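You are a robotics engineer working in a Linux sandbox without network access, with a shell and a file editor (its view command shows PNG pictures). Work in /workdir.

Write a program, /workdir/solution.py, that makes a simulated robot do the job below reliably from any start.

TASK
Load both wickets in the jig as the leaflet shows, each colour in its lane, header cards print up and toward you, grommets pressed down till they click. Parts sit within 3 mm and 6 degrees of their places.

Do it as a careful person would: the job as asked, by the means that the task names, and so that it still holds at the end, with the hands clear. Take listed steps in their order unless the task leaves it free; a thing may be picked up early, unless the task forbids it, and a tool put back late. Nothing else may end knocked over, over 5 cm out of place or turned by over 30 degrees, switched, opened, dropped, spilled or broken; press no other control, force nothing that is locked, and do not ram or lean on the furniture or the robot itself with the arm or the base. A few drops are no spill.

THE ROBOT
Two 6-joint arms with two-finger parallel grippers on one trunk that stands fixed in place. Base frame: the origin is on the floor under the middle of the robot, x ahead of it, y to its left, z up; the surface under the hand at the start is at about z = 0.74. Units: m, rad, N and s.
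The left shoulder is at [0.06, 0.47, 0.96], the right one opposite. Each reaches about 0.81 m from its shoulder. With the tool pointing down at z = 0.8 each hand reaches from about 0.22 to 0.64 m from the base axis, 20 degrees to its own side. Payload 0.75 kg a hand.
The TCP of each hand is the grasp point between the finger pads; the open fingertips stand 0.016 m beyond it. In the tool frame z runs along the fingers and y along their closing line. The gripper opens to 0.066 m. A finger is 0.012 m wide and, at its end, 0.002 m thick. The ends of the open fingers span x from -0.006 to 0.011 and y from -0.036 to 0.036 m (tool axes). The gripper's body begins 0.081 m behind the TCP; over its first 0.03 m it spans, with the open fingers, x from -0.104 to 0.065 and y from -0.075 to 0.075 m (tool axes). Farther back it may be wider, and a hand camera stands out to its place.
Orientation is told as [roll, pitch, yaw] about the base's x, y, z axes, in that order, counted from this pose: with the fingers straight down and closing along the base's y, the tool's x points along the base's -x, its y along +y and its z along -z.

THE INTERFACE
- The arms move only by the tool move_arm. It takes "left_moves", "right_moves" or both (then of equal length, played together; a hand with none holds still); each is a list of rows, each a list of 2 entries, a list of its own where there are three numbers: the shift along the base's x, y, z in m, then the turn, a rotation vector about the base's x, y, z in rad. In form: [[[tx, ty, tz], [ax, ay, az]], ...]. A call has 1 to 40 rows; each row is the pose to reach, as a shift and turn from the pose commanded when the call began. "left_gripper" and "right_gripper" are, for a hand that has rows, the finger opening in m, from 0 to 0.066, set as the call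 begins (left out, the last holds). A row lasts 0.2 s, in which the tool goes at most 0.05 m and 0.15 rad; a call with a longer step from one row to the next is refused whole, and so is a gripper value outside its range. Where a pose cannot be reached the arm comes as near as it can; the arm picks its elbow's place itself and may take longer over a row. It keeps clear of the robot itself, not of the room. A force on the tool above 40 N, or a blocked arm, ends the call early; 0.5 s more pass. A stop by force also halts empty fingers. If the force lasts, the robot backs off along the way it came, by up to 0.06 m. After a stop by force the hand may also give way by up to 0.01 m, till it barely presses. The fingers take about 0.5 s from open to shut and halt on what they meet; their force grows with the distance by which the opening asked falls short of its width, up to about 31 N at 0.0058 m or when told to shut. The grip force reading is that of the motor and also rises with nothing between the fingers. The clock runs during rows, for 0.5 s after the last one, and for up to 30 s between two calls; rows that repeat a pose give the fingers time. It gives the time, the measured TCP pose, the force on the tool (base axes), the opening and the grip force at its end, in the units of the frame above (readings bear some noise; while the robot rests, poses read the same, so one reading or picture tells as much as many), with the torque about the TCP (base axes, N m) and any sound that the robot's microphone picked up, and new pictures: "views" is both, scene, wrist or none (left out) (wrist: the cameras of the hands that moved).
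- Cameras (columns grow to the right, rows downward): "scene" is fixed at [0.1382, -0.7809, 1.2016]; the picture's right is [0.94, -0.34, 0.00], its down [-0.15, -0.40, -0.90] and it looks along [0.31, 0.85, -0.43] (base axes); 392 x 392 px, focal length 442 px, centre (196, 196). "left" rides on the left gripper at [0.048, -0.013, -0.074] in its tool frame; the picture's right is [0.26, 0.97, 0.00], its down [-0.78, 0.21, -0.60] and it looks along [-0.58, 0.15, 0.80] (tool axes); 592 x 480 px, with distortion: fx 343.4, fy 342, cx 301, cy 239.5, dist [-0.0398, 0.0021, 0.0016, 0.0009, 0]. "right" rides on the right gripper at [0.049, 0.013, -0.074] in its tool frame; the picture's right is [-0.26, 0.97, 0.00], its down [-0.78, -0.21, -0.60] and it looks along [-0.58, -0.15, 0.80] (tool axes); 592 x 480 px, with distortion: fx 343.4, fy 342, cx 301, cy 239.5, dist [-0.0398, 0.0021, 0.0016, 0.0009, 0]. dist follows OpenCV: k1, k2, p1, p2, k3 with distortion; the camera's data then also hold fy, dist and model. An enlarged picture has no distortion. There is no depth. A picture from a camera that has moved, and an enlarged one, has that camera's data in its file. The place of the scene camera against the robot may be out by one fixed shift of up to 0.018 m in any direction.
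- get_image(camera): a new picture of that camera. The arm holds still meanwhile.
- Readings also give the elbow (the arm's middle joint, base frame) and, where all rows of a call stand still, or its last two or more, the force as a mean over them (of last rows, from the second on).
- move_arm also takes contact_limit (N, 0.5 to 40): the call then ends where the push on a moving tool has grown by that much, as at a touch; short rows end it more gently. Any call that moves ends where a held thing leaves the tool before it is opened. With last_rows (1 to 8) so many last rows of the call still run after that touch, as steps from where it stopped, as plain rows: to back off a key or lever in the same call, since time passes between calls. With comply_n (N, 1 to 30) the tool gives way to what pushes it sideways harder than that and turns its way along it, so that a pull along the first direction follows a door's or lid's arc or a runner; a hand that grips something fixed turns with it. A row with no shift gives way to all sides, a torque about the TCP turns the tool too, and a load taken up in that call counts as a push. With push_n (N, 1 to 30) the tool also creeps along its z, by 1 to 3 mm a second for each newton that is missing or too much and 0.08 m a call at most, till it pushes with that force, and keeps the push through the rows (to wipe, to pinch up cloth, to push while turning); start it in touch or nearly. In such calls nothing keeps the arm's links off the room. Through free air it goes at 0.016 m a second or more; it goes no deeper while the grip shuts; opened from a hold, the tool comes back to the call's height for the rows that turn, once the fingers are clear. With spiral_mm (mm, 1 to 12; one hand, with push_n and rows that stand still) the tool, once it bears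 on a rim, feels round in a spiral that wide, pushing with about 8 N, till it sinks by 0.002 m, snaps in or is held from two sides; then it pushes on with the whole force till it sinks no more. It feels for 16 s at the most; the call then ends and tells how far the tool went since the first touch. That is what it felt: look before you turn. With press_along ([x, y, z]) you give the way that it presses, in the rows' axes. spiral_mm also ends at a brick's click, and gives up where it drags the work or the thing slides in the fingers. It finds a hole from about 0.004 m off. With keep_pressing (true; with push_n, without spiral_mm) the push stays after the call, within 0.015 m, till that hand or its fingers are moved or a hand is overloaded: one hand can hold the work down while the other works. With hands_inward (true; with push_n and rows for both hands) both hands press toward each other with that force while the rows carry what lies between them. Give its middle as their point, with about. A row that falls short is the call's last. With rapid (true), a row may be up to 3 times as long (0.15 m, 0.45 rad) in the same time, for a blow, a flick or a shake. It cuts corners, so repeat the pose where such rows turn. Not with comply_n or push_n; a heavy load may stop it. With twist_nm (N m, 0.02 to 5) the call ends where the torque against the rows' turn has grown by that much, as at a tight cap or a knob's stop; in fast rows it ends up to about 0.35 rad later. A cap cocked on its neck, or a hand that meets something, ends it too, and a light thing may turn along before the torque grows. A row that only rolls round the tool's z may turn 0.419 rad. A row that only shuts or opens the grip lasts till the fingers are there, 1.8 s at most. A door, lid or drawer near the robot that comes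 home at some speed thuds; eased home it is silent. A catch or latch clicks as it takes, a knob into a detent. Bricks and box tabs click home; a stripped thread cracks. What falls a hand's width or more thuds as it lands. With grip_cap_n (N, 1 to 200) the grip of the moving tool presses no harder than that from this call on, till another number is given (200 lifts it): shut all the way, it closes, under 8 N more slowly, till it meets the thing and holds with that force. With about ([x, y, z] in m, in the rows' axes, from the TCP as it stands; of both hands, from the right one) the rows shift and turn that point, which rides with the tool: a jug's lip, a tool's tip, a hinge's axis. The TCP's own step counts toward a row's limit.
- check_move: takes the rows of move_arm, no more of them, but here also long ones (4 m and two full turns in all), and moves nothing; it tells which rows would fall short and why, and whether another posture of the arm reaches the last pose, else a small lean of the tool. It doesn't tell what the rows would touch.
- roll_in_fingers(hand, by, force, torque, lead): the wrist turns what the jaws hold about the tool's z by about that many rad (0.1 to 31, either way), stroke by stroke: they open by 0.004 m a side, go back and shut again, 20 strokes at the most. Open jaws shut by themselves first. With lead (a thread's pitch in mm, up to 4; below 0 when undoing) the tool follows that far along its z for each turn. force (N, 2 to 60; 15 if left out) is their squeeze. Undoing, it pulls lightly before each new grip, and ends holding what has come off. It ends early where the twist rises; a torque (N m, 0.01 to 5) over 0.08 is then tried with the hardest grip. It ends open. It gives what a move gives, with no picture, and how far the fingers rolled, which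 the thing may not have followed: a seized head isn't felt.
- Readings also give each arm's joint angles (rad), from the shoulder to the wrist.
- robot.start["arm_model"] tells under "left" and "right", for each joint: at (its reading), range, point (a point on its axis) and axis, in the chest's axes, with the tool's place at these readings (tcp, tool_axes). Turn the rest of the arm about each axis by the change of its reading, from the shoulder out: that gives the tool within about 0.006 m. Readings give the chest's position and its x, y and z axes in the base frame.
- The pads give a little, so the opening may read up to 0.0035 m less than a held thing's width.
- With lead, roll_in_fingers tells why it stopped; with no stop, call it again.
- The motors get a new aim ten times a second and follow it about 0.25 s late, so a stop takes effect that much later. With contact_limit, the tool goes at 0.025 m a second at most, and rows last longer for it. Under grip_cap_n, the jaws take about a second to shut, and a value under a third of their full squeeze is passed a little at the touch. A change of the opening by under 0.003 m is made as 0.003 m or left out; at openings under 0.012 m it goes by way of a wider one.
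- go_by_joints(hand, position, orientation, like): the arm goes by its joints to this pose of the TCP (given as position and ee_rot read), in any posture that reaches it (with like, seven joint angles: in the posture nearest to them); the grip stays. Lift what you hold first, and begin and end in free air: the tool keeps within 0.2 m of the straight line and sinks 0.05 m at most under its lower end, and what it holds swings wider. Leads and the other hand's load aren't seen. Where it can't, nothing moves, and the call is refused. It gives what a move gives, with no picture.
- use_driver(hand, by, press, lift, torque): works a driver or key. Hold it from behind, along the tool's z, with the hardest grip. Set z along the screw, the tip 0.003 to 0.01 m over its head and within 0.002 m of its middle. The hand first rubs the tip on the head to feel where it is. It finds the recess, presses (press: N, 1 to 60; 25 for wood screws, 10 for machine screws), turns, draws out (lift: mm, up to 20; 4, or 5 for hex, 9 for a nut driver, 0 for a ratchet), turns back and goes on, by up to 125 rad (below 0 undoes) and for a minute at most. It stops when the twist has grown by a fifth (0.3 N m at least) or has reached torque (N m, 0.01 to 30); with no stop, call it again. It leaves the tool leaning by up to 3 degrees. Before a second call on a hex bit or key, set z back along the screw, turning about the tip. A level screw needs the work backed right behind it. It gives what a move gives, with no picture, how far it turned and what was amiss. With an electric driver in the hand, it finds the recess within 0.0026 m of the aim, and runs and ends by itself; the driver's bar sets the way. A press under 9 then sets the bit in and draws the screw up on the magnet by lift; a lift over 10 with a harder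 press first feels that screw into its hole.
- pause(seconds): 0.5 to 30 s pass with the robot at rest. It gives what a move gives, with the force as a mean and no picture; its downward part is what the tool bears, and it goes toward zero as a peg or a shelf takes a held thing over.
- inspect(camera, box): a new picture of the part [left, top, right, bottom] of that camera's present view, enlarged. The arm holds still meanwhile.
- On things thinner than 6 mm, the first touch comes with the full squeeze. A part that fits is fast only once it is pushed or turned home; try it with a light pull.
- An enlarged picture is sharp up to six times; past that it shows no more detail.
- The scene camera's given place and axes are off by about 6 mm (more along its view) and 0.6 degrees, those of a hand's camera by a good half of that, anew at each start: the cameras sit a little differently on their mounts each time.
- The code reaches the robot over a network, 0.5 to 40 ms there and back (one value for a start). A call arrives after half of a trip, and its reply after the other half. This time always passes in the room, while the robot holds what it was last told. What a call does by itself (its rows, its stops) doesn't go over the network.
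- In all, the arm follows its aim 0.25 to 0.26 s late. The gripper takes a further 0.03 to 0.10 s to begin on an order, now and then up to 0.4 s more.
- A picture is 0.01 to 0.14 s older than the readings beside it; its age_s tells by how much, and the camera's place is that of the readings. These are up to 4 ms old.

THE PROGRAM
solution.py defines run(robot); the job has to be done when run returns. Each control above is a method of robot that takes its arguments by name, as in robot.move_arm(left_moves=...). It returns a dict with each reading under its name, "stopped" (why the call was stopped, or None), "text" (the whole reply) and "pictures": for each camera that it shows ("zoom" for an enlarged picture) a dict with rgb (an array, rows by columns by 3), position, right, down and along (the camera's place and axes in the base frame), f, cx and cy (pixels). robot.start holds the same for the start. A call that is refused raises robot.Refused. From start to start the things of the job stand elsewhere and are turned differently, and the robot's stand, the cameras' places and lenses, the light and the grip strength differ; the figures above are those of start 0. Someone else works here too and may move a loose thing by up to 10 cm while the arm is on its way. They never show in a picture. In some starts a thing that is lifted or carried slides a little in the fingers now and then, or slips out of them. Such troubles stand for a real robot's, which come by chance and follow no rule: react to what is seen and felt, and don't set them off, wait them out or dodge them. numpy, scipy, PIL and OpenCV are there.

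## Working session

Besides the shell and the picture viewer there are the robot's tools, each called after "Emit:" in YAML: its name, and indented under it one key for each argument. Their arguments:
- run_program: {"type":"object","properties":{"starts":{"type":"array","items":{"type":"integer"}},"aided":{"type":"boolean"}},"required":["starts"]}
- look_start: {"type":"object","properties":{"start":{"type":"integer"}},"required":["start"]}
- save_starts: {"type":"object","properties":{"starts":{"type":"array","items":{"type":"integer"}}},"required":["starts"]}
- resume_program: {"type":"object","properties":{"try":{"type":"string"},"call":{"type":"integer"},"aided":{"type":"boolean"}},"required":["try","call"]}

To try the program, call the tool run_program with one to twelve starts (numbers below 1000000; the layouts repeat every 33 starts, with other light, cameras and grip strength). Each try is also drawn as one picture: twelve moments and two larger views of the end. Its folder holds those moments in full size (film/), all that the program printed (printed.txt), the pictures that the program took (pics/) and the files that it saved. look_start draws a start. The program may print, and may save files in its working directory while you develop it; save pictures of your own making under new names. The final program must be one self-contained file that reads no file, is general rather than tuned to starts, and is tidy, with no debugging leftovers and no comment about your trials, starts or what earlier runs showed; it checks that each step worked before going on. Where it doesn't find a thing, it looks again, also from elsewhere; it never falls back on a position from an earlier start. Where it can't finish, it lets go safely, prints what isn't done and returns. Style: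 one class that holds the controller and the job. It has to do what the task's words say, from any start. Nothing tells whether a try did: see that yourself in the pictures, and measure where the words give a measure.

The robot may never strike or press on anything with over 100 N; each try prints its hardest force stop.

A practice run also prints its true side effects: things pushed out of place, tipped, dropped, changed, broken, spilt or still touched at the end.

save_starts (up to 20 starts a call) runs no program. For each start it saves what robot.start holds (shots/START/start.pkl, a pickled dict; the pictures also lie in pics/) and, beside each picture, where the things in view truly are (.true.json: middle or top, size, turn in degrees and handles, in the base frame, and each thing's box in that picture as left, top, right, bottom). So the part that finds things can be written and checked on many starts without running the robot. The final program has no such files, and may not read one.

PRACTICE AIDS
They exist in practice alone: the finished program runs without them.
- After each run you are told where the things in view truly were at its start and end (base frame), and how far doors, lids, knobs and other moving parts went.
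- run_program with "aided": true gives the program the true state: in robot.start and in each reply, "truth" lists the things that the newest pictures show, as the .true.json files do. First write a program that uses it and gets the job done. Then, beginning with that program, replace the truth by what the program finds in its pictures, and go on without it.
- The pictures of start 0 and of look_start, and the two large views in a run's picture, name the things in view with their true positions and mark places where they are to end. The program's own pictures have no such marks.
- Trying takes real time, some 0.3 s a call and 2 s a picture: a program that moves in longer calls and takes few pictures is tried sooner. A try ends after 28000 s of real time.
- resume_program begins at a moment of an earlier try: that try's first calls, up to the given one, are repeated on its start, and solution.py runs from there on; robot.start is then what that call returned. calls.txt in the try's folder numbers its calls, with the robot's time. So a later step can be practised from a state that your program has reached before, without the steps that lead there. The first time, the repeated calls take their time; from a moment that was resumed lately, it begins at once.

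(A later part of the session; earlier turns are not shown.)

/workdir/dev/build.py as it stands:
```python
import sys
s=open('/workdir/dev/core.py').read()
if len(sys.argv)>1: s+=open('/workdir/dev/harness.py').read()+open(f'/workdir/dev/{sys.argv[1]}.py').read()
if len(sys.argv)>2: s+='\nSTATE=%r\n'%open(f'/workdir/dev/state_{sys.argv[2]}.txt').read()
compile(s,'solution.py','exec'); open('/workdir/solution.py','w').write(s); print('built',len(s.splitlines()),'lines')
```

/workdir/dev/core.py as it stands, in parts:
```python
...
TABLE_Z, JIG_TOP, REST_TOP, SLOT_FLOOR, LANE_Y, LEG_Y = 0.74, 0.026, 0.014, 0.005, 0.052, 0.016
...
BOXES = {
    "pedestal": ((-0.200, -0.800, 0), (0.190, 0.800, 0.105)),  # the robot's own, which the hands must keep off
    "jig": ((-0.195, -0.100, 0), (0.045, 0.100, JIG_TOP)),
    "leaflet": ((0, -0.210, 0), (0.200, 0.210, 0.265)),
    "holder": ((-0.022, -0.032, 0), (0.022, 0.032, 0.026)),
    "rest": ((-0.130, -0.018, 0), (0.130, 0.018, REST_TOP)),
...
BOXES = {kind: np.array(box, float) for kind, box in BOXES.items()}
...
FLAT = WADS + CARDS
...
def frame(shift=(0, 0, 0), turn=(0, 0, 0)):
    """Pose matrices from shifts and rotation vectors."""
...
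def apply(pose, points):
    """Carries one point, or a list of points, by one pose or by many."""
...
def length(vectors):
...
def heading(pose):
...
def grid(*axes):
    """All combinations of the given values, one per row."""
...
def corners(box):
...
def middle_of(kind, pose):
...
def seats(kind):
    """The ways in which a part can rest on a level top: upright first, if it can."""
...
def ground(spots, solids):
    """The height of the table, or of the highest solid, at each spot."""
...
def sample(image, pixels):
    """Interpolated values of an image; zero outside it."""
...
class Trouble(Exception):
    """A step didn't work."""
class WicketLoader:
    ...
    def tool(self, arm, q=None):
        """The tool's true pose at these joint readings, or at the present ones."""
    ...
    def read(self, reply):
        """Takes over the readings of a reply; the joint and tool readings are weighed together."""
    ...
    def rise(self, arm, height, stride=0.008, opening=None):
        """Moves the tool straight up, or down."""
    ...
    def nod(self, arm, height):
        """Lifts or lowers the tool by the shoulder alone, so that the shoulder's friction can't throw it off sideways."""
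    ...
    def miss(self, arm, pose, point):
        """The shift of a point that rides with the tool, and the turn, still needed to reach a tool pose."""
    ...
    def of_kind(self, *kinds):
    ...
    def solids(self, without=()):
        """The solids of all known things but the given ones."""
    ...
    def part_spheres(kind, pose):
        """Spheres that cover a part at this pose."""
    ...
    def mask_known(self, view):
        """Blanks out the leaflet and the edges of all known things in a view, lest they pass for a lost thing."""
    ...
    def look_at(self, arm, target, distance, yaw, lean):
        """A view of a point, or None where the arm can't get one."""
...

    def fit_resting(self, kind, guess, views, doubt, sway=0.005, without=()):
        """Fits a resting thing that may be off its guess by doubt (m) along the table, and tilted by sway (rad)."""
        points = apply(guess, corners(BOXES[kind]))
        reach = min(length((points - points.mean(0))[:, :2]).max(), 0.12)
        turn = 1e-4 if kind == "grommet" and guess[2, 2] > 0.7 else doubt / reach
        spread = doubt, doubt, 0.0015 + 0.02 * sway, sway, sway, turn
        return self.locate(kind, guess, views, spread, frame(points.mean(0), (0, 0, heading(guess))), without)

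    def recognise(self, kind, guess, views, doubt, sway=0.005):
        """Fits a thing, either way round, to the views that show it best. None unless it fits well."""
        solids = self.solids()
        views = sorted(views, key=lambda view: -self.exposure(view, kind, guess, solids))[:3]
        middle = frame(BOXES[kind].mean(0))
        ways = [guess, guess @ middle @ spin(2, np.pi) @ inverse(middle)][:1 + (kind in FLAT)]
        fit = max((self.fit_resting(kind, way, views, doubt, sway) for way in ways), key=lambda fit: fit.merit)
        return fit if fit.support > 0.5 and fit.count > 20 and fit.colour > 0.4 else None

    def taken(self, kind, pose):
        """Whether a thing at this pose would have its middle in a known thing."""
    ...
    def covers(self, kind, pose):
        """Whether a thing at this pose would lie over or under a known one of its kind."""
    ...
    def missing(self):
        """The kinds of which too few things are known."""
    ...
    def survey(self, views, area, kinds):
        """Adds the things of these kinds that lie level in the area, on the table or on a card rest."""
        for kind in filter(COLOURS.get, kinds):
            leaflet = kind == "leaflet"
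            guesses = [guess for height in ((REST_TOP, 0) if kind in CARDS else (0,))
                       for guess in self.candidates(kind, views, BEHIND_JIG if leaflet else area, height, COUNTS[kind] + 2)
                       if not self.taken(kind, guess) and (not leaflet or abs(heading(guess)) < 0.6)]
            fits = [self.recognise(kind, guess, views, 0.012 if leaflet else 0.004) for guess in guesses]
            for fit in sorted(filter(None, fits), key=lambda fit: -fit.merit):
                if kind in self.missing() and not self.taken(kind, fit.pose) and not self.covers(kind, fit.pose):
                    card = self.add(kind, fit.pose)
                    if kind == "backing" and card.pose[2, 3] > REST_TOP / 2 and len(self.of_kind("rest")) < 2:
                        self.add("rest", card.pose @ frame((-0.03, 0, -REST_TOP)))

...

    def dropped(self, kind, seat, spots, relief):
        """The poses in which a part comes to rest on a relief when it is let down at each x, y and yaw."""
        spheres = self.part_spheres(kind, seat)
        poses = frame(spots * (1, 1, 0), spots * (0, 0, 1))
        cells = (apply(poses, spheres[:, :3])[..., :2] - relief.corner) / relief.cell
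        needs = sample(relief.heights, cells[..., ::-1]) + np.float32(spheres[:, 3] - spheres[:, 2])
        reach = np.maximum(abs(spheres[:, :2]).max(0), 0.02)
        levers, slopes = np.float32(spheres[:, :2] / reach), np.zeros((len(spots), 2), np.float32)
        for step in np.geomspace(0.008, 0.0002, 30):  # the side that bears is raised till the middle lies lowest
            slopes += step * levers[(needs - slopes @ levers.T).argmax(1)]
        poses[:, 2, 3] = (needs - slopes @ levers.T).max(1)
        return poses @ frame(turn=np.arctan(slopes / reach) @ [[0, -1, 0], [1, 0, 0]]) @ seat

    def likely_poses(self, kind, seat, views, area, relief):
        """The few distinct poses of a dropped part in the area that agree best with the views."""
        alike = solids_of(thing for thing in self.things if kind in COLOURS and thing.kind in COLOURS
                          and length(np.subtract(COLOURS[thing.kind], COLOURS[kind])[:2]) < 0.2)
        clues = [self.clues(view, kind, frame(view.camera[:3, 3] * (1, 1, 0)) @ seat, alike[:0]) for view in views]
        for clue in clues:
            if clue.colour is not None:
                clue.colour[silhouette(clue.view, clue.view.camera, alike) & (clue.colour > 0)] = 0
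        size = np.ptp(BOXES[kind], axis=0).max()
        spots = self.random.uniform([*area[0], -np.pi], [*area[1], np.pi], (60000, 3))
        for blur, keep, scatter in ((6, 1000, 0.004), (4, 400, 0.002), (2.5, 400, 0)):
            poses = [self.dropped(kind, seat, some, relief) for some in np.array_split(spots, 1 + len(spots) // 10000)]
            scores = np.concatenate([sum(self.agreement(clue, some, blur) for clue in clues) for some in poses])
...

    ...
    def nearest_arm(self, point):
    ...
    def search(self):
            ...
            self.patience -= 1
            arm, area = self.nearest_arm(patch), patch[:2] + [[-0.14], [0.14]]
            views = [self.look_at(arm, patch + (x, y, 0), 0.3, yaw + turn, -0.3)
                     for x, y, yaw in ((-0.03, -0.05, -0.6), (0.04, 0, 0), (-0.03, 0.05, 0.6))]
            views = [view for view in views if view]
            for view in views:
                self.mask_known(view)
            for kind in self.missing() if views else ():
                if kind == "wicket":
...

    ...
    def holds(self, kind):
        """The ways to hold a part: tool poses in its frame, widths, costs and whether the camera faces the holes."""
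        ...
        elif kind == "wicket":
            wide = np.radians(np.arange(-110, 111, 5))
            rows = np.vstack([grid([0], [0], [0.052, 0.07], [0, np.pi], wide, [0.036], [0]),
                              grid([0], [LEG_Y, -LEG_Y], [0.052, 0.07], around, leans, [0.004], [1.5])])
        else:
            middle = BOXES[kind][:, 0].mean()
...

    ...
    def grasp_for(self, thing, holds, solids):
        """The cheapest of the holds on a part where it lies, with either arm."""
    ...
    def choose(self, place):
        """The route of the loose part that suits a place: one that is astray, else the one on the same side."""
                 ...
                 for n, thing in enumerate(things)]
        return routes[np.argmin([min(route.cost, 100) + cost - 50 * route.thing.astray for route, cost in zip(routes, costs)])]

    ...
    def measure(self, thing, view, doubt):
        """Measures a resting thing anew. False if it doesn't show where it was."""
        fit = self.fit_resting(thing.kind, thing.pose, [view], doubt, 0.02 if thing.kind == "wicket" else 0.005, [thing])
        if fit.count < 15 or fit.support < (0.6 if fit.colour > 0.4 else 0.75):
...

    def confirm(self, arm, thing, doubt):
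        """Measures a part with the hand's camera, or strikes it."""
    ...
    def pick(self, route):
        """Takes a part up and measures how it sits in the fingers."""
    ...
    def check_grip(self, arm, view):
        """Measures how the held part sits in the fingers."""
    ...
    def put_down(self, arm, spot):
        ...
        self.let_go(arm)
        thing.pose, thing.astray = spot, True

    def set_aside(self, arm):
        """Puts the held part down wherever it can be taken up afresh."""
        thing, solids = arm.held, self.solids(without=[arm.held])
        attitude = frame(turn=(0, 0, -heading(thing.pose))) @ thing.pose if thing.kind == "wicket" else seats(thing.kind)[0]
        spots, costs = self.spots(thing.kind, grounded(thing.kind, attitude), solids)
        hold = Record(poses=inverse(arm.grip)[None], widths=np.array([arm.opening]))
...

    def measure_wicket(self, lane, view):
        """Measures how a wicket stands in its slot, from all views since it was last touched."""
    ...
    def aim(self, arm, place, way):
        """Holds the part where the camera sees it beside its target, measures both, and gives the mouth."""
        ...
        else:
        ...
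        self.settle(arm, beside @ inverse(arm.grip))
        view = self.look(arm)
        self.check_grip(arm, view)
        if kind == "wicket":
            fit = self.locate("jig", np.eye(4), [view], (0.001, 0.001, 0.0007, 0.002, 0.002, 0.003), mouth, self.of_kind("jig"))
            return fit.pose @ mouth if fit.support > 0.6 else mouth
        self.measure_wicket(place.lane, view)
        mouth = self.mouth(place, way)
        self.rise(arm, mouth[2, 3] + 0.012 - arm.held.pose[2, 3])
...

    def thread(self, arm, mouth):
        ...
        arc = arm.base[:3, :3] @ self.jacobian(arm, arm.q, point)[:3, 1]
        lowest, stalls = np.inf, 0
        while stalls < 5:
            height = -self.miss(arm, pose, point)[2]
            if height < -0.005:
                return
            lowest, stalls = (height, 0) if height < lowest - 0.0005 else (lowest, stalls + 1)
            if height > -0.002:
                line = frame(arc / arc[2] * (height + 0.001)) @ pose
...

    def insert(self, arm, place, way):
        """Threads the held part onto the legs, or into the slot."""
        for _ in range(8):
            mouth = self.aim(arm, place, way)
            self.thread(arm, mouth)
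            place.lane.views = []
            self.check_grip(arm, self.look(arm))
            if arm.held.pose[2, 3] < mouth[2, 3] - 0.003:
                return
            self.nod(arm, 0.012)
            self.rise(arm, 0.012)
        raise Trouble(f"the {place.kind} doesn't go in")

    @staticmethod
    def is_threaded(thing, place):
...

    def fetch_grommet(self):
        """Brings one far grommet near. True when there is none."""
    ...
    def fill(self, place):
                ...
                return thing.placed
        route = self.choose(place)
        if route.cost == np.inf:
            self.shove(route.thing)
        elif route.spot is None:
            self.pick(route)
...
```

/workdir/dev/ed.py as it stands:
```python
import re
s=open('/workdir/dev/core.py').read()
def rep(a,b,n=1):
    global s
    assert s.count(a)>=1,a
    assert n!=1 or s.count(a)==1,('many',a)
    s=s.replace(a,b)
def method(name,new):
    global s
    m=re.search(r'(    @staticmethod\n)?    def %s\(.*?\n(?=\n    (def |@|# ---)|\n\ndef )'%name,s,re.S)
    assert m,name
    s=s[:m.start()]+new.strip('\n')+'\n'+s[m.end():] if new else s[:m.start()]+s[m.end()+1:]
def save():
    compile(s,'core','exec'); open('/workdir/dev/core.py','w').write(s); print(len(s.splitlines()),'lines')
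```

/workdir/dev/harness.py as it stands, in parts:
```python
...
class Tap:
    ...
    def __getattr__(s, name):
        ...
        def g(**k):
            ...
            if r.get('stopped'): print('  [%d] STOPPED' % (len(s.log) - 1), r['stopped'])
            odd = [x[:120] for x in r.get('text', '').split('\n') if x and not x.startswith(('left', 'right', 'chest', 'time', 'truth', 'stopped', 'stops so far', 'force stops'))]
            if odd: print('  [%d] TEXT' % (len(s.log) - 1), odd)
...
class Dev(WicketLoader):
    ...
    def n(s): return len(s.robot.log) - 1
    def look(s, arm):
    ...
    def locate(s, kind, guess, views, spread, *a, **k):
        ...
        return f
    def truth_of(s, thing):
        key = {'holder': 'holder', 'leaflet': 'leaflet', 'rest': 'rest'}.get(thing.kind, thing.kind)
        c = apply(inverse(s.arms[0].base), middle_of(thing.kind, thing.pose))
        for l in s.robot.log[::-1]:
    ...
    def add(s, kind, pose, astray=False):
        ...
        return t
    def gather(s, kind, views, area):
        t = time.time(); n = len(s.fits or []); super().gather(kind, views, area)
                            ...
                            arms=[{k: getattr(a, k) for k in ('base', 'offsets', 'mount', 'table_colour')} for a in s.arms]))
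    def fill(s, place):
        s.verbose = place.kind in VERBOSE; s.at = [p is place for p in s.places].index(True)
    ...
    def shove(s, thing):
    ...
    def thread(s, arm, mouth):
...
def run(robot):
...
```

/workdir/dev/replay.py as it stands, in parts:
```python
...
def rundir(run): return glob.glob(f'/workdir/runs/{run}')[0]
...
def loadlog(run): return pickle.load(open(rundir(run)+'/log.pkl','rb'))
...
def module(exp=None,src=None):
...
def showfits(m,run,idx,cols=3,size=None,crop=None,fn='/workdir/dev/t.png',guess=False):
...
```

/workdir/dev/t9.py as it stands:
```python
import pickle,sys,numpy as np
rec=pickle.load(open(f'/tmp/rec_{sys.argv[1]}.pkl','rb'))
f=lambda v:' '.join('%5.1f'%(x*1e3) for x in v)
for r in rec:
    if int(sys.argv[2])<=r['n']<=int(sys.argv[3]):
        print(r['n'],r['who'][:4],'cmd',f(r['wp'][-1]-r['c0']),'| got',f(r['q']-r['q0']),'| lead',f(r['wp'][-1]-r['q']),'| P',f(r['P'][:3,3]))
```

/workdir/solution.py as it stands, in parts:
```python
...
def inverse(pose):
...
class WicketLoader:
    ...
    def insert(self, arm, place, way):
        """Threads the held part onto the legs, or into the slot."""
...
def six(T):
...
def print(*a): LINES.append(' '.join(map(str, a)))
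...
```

View /workdir/runs/030_start1/film.png

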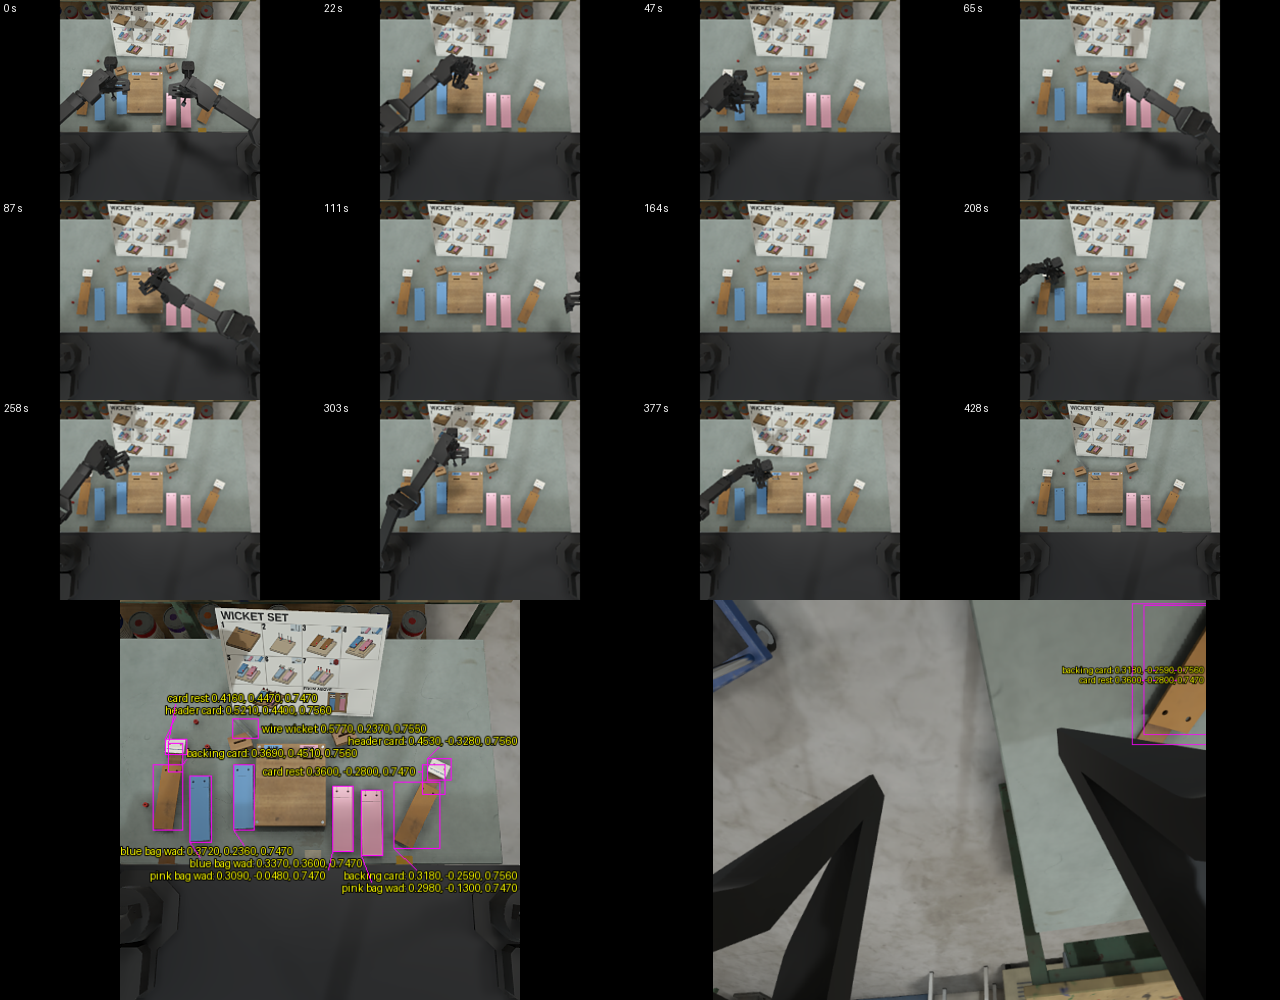

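```bash
cd /workdir && python - <<'E'
import sys; sys.path.insert(0,'dev')
from replay import *
D=loadlog('030_start1')
print([(i,f['kind'][:4],f['views'][-1][0],round(f['support'],2)) for i,f in enumerate(D['fits']) if i>=82])
m=module(src=rundir('030_start1')+'/solution.py')
showfits(m,'030_start1',[82,83,95,96,98,99,100,101],cols=4,crop=(200,),size=(320,320))
E
```

```text
[(82, 'wick', 144, np.float64(0.65)), (83, 'wick', 154, np.float64(0.47)), (84, 'wick', 162, np.float64(0.19)), (85, 'wick', 160, np.float64(0.27)), (86, 'wick', 156, np.float64(0.5)), (87, 'wick', 156, np.float64(0.62)), (88, 'wick', 170, np.float64(0.2)), (89, 'wick', 168, np.float64(0.25)), (90, 'wick', 164, np.float64(0.5)), (91, 'wick', 164, np.float64(0.39)), (92, 'wick', 164, np.float64(0.66)), (93, 'wick', 174, np.float64(0.96)), (94, 'wick', 177, np.float64(0.97)), (95, 'wick', 186, np.float64(0.87)), (96, 'wick', 189, np.float64(0.96)), (97, 'jig', 189, np.float64(0.92)), (98, 'wick', 210, np.float64(0.94)), (99, 'wick', 217, np.float64(0.96)), (100, 'jig', 217, np.float64(0.94)), (101, 'wick', 248, np.float64(0.97)), (102, 'wick', 259, np.float64(0.96))]
```

View /workdir/dev/t.png

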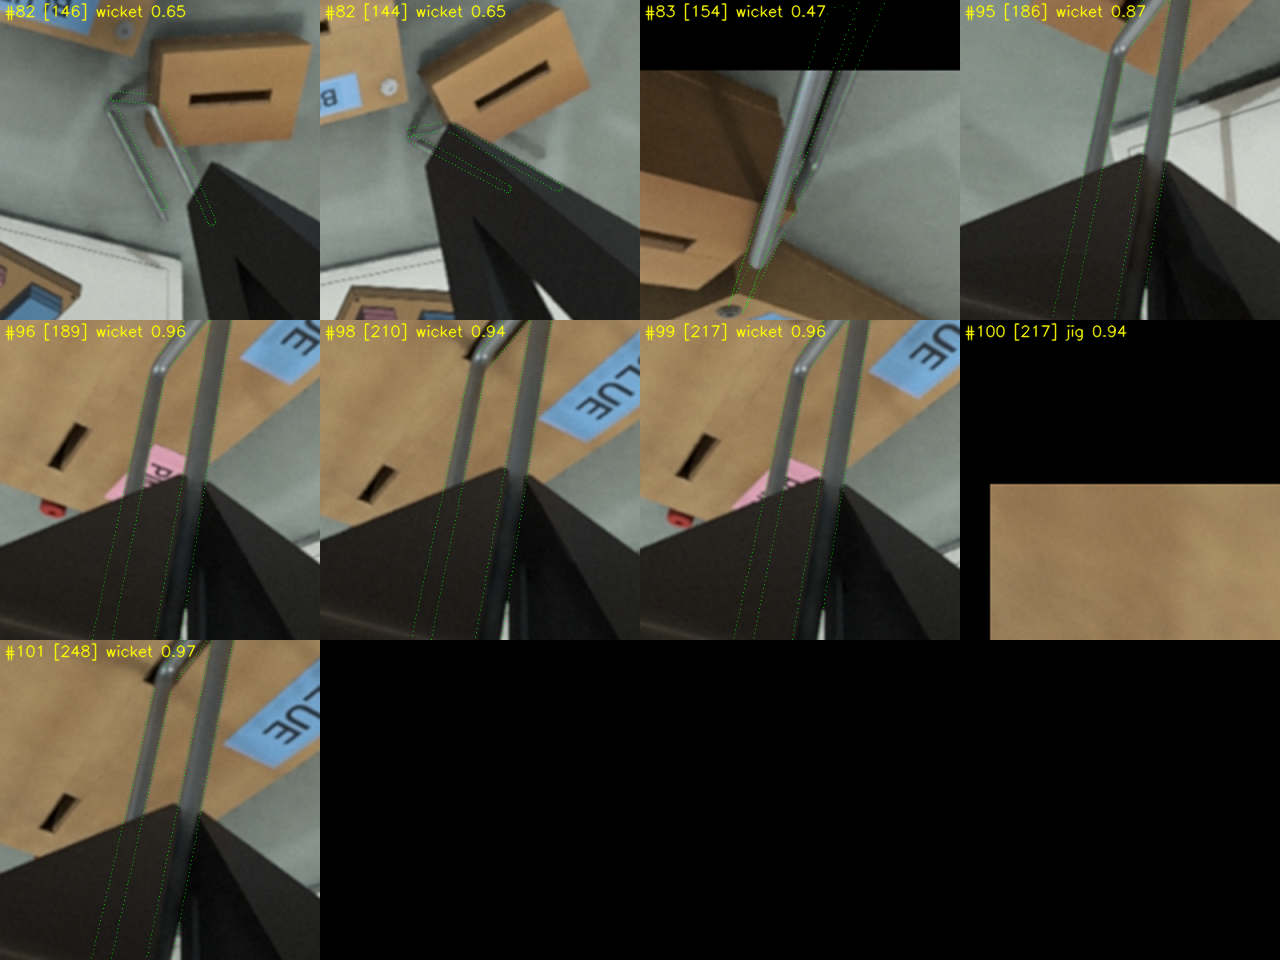

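```bash
cd /workdir && python - <<'E'
import sys; sys.path.insert(0,'dev')
from replay import *
D=loadlog('030_start1'); m=module(src=rundir('030_start1')+'/solution.py')
for i in (93,94,95,96,97,98,99,100,101,102):
    f=D['fits'][i]; n=f['views'][-1][0]; t=[t for t in D['log'][n][2]['truth'] if 'wicket' in t['name'] and t['centre'][1]<.2]
    print(i,n,f['kind'],m.six(f['pose']),'chg',m.six(m.inverse(f['guess'])@f['pose']),[(x['centre'],x['yaw'],x['tilt']) for x in t])
E
python dev/t8.py 030_start1; python dev/t9.py 030_start1 190 258 | awk '{print $1,$2,$(NF-2),$(NF-1),$NF}' | tr '\n' ';'
```

```text
93 174 wicket (74.6 -155.0 3.7|0.1 0.1 20.0) chg (0.2 -1.3 -0.8|-0.1 0.2 -3.9) [([0.553, -0.055, 0.786], -70.0, 0)]
94 177 wicket (74.9 -155.1 3.1|0.1 0.0 19.9) chg (0.2 -0.3 -0.6|-0.0 -0.0 -0.0) [([0.553, -0.055, 0.786], -70.0, 0)]
95 186 wicket (73.2 -154.3 33.5|0.1 0.5 18.9) chg (0.4 -0.7 -0.7|-0.5 0.2 -0.6) [([0.552, -0.054, 0.817], -71.0, 1)]
96 189 wicket (4.6 37.9 35.0|-0.3 -0.3 -0.2) chg (0.2 -0.5 -0.4|-0.3 -0.1 -0.2) [([0.483, 0.14, 0.819], -90.0, 0)]
97 189 jig (0.3 0.2 -0.2|0.1 -0.1 -0.1) chg (0.3 0.2 -0.2|0.1 -0.1 -0.1) [([0.483, 0.14, 0.819], -90.0, 0)]
98 210 wicket (1.4 50.2 24.4|-0.6 0.2 0.2) chg (0.1 -0.6 1.5|-0.5 -0.2 -0.5) [([0.48, 0.153, 0.806], -89.0, 2)]
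99 217 wicket (5.3 40.5 32.4|1.3 0.4 2.0) chg (0.2 1.0 -2.4|1.2 0.3 1.7) [([0.484, 0.142, 0.817], -87.0, 2)]
100 217 jig (0.1 0.1 -0.3|0.1 -0.0 -0.1) chg (0.1 0.1 -0.3|0.1 -0.0 -0.1) [([0.484, 0.142, 0.817], -87.0, 2)]
101 248 wicket (2.6 48.1 20.0|2.1 0.0 1.3) chg (0.1 3.8 -0.6|2.9 -0.3 0.8) [([0.481, 0.149, 0.804], -88.0, 8)]
102 259 wicket (0.7 52.1 5.4|-0.3 -0.1 -1.0) chg (0.7 0.1 0.4|-0.3 -0.1 -1.0) [([0.479, 0.155, 0.793], -90.0, 6)]
190 foll 0.4 49.5 33.2;191 foll 2.9 52.5 33.2;192 foll 3.0 52.5 33.4;193 foll 3.3 51.1 34.3;194 foll 2.8 50.5 33.1;195 foll 1.7 51.7 29.8;196 foll 1.0 51.8 28.9;197 foll 0.9 51.9 28.4;198 foll 0.8 52.0 28.3;199 foll 1.6 51.8 27.9;200 foll 1.5 51.5 27.5;201 foll 0.7 51.1 25.5;202 foll 0.4 52.3 24.3;203 foll 0.1 52.6 23.1;204 foll 0.1 52.4 22.9;205 foll 0.6 52.4 22.9;206 foll 0.7 51.7 23.0;207 foll 0.6 51.3 23.0;208 foll 0.7 51.2 23.0;209 foll 1.2 50.9 22.9;210 foll 1.3 50.8 22.9;211 foll -0.3 51.3 24.7;212 foll -1.5 52.7 32.6;213 foll -2.4 39.4 42.8;214 foll 6.2 39.3 36.0;215 foll 9.4 38.0 36.4;216 foll 5.4 39.5 34.8;217 foll 5.1 39.5 34.8;218 foll 0.1 51.0 31.9;219 foll 0.2 51.1 32.3;220 foll 1.9 51.0 33.7;221 foll 2.0 52.1 32.0;222 foll 1.2 52.4 29.7;223 foll 3.0 51.8 29.9;224 foll 3.1 51.7 29.0;225 foll 2.0 51.5 28.6;226 foll 0.7 52.1 27.0;227 foll 0.2 52.4 25.2;228 foll -0.1 52.1 23.9;229 foll -0.2 51.9 23.4;230 foll -0.3 51.8 23.6;231 foll 0.1 51.4 23.4;232 foll 0.3 51.2 23.2;233 foll 0.5 50.9 22.9;234 foll 0.8 50.5 22.9;235 foll 1.2 50.0 22.9;236 foll 1.2 49.0 22.8;237 foll 1.5 48.9 22.6;238 foll 1.5 48.3 22.5;239 foll 1.3 48.2 22.6;240 foll 1.8 47.6 22.1;241 foll 1.9 47.5 22.1;242 foll 2.1 46.8 21.8;243 foll 2.1 46.4 21.6;244 foll 2.4 45.9 21.5;245 foll 2.2 44.9 21.1;246 foll 2.5 44.8 20.9;247 foll 2.4 44.4 20.7;248 foll 2.6 44.4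 20.7;249 foll 3.7 46.4 20.8;250 foll -0.6 56.7 6.3;251 foll -0.4 56.6 6.0;252 foll -0.5 56.5 5.9;253 foll 0.6 56.6 5.5;254 foll 1.3 55.4 4.9;255 foll 1.3 69.5 57.6;256 foll -4.3 62.9 57.9;257 foll -5.8 63.3 102.3;258 foll -5.6 63.1 102.4;
```

```bash
cd /workdir && cat > /tmp/p4.py <<'E'
import sys; sys.path.insert(0,'/workdir/dev')
from ed import *
method('fit_resting','''
    def fit_resting(self, kind, guess, views, doubt, without=()):
        """Fits a thing that may be off its guess by doubt (m) along the table, but hardly in height or tilt."""
        points = apply(guess, corners(BOXES[kind]))
        reach = min(length((points - points.mean(0))[:, :2]).max(), 0.12)
        turn = 1e-4 if kind == "grommet" and guess[2, 2] > 0.7 else doubt / reach
        tilt = 0.02 if kind == "wicket" else 0.005
        return self.locate(kind, guess, views, (doubt, doubt, 0.0015, tilt, tilt, turn), frame(points.mean(0)), without)

    def fit_anyhow(self, kind, guess, views, doubt, without=()):
        """Fits a thing whose ends may be off its guess by doubt (m) in any direction."""
        half = np.ptp(BOXES[kind], axis=0) / 2
        turns = (0.1, 0.1, 1e-4) if kind == "grommet" else doubt / np.sqrt(half @ half - half ** 2)
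        return self.locate(kind, guess, views, (doubt, doubt, doubt, *turns), without=without)
''')
rep('''def recognise(self, kind, guess, views, doubt, sway=0.005):''','''def recognise(self, kind, guess, views, fitter, doubt):''')
rep('''max((self.fit_resting(kind, way, views, doubt, sway) for way in ways), key''','''max((fitter(kind, way, views, doubt) for way in ways), key''')
rep('''return fit if fit.support > 0.5 and fit.count > 20 and fit.colour > 0.4 else None''','''return fit if fit.support > 0.5 and fit.count > 20 and fit.colour > 0.4 and not self.taken(kind, fit.pose) else None''')
rep('''self.recognise(kind, guess, views, 0.012 if leaflet else 0.004)''','''self.recognise(kind, guess, views, self.fit_resting, 0.012 if leaflet else 0.004)''')
rep('''if kind in self.missing() and not self.taken(kind, fit.pose) and not self.covers(kind, fit.pose):''','''if kind in self.missing() and not self.covers(kind, fit.pose):''')
rep('''[view], doubt, 0.02 if thing.kind == "wicket" else 0.005, [thing])''','''[view], doubt, [thing])''')
method('dropped','''
    def dropped(self, kind, seat, spots, relief):
        """The poses in which a part comes to rest on a relief when it is let down at each x, y and yaw."""
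        seat = frame(-middle_of(kind, seat)) @ seat
        spheres = np.float32(self.part_spheres(kind, seat))
        tips = np.cross(spheres[:, :3] / np.maximum(abs(spheres[:, :3]).max(0), 0.02) ** 2, (0, 0, 1))
        poses = frame(spots * (1, 1, 0), spots * (0, 0, 1))
        for step in np.geomspace(0.008, 0.0002, 22):  # the side that bears is raised till the middle lies lowest
            centres = apply(np.float32(poses), spheres[:, :3])
            needs = sample(relief.heights, (centres[..., 1::-1] - relief.corner[::-1]) / relief.cell) - centres[..., 2]
            poses = poses @ frame(turn=step * tips)[needs.argmax(1)]
        poses[:, 2, 3] = needs.max(1) + spheres[0, 3]
        return poses @ seat
''')
method('gather','''
    def best_fit(self, kind, views, area):
        """The best fit, or None, of a thing that lies anyhow in the area: in its place, on the table or on others."""
        xs, ys = (np.arange(low - 0.1, high + 0.1, 0.002) for low, high in np.transpose(area))
        heights = ground(grid(xs, ys), self.solids(without=self.of_kind("wicket", "leaflet")))
        relief = Record(heights=np.float32(heights).reshape(len(xs), -1), corner=np.float32([xs[0], ys[0]]), cell=0.002)
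        guesses = [place.pose for place in self.places if place.kind == kind and not place.thing][:1]
        for seat in seats(kind):
            guesses += self.likely_poses(kind, seat, views, area, relief)
        fits = filter(None, (self.recognise(kind, guess, views, self.fit_anyhow, 0.003) for guess in guesses))
        return max(fits, key=lambda fit: fit.merit, default=None)

    def look_round(self, point, distance, turn):
        """Views of a point from three sides, with the known things blanked out."""
        arm = self.nearest_arm(point)
        views = [self.look_at(arm, point, distance, yaw + turn, lean) for yaw, lean in ((-0.8, -0.3), (0, -0.55), (0.8, -0.3))]
        views = [view for view in views if view]
        for view in views:
            self.mask_known(view)
        return views

    def gather(self, kind, views, area):
        """Adds a missing thing that shows in the views, if a closer look bears it out."""
        fit = self.best_fit(kind, views, area)
        if fit:
            middle = middle_of(kind, fit.pose)
            views = self.look_round(middle, 0.16 + 0.5 * np.ptp(BOXES[kind], axis=0).max(), 0.3)
            fit = views and self.best_fit(kind, views, middle[:2] + [[-0.03], [0.03]])
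        if fit and fit.support > 0.65:
            self.add(kind, fit.pose, astray=True)
''')
rep('''(60000, 3))''','''(15000 + int(6e5 * np.ptp(area, axis=0).prod()), 3))''')
rep('''            arm, area = self.nearest_arm(patch), patch[:2] + [[-0.14], [0.14]]
            views = [self.look_at(arm, patch + (x, y, 0), 0.3, yaw + turn, -0.3)
                     for x, y, yaw in ((-0.03, -0.05, -0.6), (0.04, 0, 0), (-0.03, 0.05, 0.6))]
            views = [view for view in views if view]
            for view in views:
                self.mask_known(view)
''','''            views, area = self.look_round(patch, 0.34, turn), patch[:2] + [[-0.14], [0.14]]
''')
rep('''            wide = np.radians(np.arange(-110, 111, 5))
            rows = np.vstack([grid([0], [0], [0.052, 0.07], [0, np.pi], wide, [0.036], [0]),
                              grid([0], [LEG_Y, -LEG_Y], [0.052, 0.07], around, leans, [0.004], [1.5])])
''','''            leans = np.radians(np.arange(-110, 111, 5))
            rows = np.vstack([grid([0], [0], [0.052, 0.07], [0, np.pi], leans, [0.036], [0]),
                              grid([0], [LEG_Y, -LEG_Y], [0.052, 0.07], around, leans, [0.004], [1.5])])
            rows[:, 6] += np.sin(rows[:, 3]) ** 2  # the camera measures a wicket badly edge on
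''')
rep('''min(route.cost, 100) + cost''','''min(route.cost, 30) + cost''')
rep('''        thing.pose, thing.astray = spot, True
''','''        thing.pose, thing.astray = spot, True
        self.confirm(arm, thing, 0.002)
''')
rep('''        lowest, stalls = np.inf, 0
        while stalls < 5:
            height = -self.miss(arm, pose, point)[2]
            if height < -0.005:
                return
            lowest, stalls = (height, 0) if height < lowest - 0.0005 else (lowest, stalls + 1)
''','''        aimed = np.inf
        for _ in range(20):
            height = -self.miss(arm, pose, point)[2]
            if height < -0.006 or height > aimed + 0.009:
                return
            aimed = min(aimed, height) - 0.002
''')
method('insert','''
    def insert(self, arm, place, way):
        """Threads the held part onto the legs or into the slot; where that fails, it is tried a little to each side."""
        for ahead, aside in ((0, 0), (0, 0), (1, 0), (-1, 0), (0, 1), (0, -1), (2, 0), (-2, 0)):
            mouth = self.aim(arm, place, way)
            self.thread(arm, frame(0.0013 * self.tool(arm)[:3, :2] @ (ahead, aside) * (1, 1, 0)) @ mouth)
            place.lane.views = []
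            self.check_grip(arm, self.look(arm))
            if arm.held.pose[2, 3] < mouth[2, 3] - 0.004:
                return
            self.nod(arm, 0.012)
            self.rise(arm, 0.012)
        raise Trouble(f"the {place.kind} doesn't go in")
''')
rep('''        view = self.look(arm)
        if thing.kind == "wicket":
            place.lane.wicket, place.lane.views = thing, []
        self.measure_wicket(place.lane, view)
        if thing.kind != "wicket":
            self.measure(thing, view, 0.001)
''','''        views = [self.look(arm), self.look_at(arm, middle_of(thing.kind, pose), 0.18, -0.7 * arm.outward, 0.1)]
        place.lane.views = [view for view in views if view]
        fit = self.fit_anyhow(thing.kind, pose, place.lane.views, 0.003 if thing.kind == "wicket" else 0.0015, [thing])
        if fit.support > 0.5:
            thing.pose = fit.pose
        if thing.kind == "wicket":
            place.lane.wicket = thing
''')
rep('''        route = self.choose(place)
        if route.cost == np.inf:
            self.shove(route.thing)
''','''        route = self.choose(place)
        if route.cost == np.inf:
            self.free(route.thing)
''')
rep('''    def fetch_grommet(self):''','''    def free(self, thing):
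        """Brings a part that can't be taken to its place from where it lies into a better position."""
        route = self.grasp_for(thing, self.holds(thing.kind), self.solids(without=[thing]))
        if route.cost < np.inf:
            self.pick(route)
            self.set_aside(route.arm)
        else:
            self.shove(thing)

    def fetch_grommet(self):''')
rep('''        attitude = frame(turn=(0, 0, -heading(thing.pose))) @ thing.pose if thing.kind == "wicket" else seats(thing.kind)[0]
''','''        attitude = seats(thing.kind)[0] if thing.kind in FLAT else thing.pose
''')
save()
E
python /tmp/p4.py; python - <<'E'
s=open('/workdir/dev/harness.py').read()
a=s.index("    def gather(s"); b=s.index("    def fill(s, place):")
s=s[:a]+'''    def best_fit(s, kind, views, area):
        t = time.time(); n = len(s.fits or []); f = super().best_fit(kind, views, area)
        print('  [%d] best_fit %s %.0fs #%d' % (s.n(), kind, time.time() - t, n), ' '.join('%.2f' % f['support'] for f in s.fits[n:]), '-> %.2f' % f.support if f else '')
        s.extra = getattr(s, 'extra', None) or []
        s.extra.append(dict(kind=kind, area=area, views=[(v.n, v.arm.side, v.q, v.opening) for v in views], things=[dict(vars(t)) for t in s.things], places=[(p.kind, p.pose) for p in s.places if not p.thing],
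                            arms=[{k: getattr(a, k) for k in ('base', 'offsets', 'mount', 'table_colour')} for a in s.arms]))
        return f
'''+s[b:]
s=s.replace("""    def truth_of(s, thing):
""","""    def truth_of(s, thing):
        if getattr(s, 'slot', None) is None: s.slot = inverse(s.arms[0].base)[:3, 3]; s.slot = np.array([0.48 if s.slot[0] < 0.505 else 0.53, round(s.slot[1] / 0.05) * 0.05, 0.74])
""").replace("c = apply(inverse(s.arms[0].base), middle_of(thing.kind, thing.pose))","c = s.slot + middle_of(thing.kind, thing.pose)").replace("'stops so far', 'force stops'","'stops so far', 'force stops', 'taken', 'heard: snap'")
open('/workdir/dev/harness.py','w').write(s)
E
cat > dev/e5.py <<'E'
VERBOSE = ()
DROPS = {2: [0.5], 5: [0.6], 9: [0.5], 11: [0.4], 12: [0.7]}
def experiment(job):
    job.verbose = False; job.patience = 12
    job.run()
    job.robot.get_image(camera='scene')
E
python dev/build.py e5
```

```text
1606 lines
built 1740 lines
```

Emit:
run_program:
  starts: [1]
  aided: true

```text
start 1: the program ran to its end; ended at 1277 s after 854 calls; force stops 0; side effects: none; picture: runs/031_start1/film.png
truly, at the start (base frame, m): wire wicket middle [0.534, 0.247, 0.786], turned -72.0 degrees; backing card middle [0.369, 0.451, 0.756], turned -94.0 degrees; blue bag wad middle [0.372, 0.236, 0.747], turned -87.0 degrees; blue bag wad middle [0.337, 0.36, 0.747], turned -86.0 degrees; header card middle [0.521, 0.44, 0.756], turned -94.0 degrees; wire wicket middle [0.553, -0.055, 0.786], turned -70.0 degrees; backing card middle [0.318, -0.259, 0.756], turned -117.0 degrees; pink bag wad middle [0.309, -0.048, 0.747], turned -91.0 degrees; pink bag wad middle [0.298, -0.13, 0.747], turned -90.0 degrees; header card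 middle [0.453, -0.328, 0.756], turned -117.0 degrees; rubber grommet middle [0.599, 0.387, 0.746], turned -29.0 degrees; rubber grommet middle [0.347, 0.516, 0.746], turned -39.0 degrees; rubber grommet middle [0.496, -0.045, 0.746], turned -155.0 degrees; wire holder middle [0.534, 0.247, 0.753], turned -72.0 degrees; card rest middle [0.36, -0.28, 0.747], turned -117.0 degrees; wire holder middle [0.553, -0.055, 0.753], turned -70.0 degrees
truly, at the end (base frame, m): wire wicket middle [0.479, 0.152, 0.786], turned -90.0 degrees; backing card middle [0.402, 0.153, 0.768], turned -90.0 degrees; blue bag wad middle [0.376, 0.237, 0.747], turned -88.0 degrees; blue bag wad middle [0.402, 0.153, 0.777], turned -90.0 degrees; header card middle [0.521, 0.44, 0.756], turned -94.0 degrees; wire wicket middle [0.48, 0.048, 0.786], turned -90.0 degrees; backing card middle [0.402, 0.047, 0.768], turned -90.0 degrees; pink bag wad middle [0.403, 0.049, 0.777], turned 90.0 degrees; pink bag wad middle [0.293, -0.194, 0.747], turned -111.0 degrees; header card middle [0.454, -0.328, 0.756], turned -116.0 degrees; rubber grommet middle [0.509, 0.338, 0.746], turned -162.0 degrees; card rest middle [0.416, 0.447, 0.747], turned -94.0 degrees; card rest middle [0.359, -0.282, 0.747], turned -116.0 degrees
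real 520 s ['Trouble: dropped', 'Trouble: dropped', 'Giving up: too many troubles']
```

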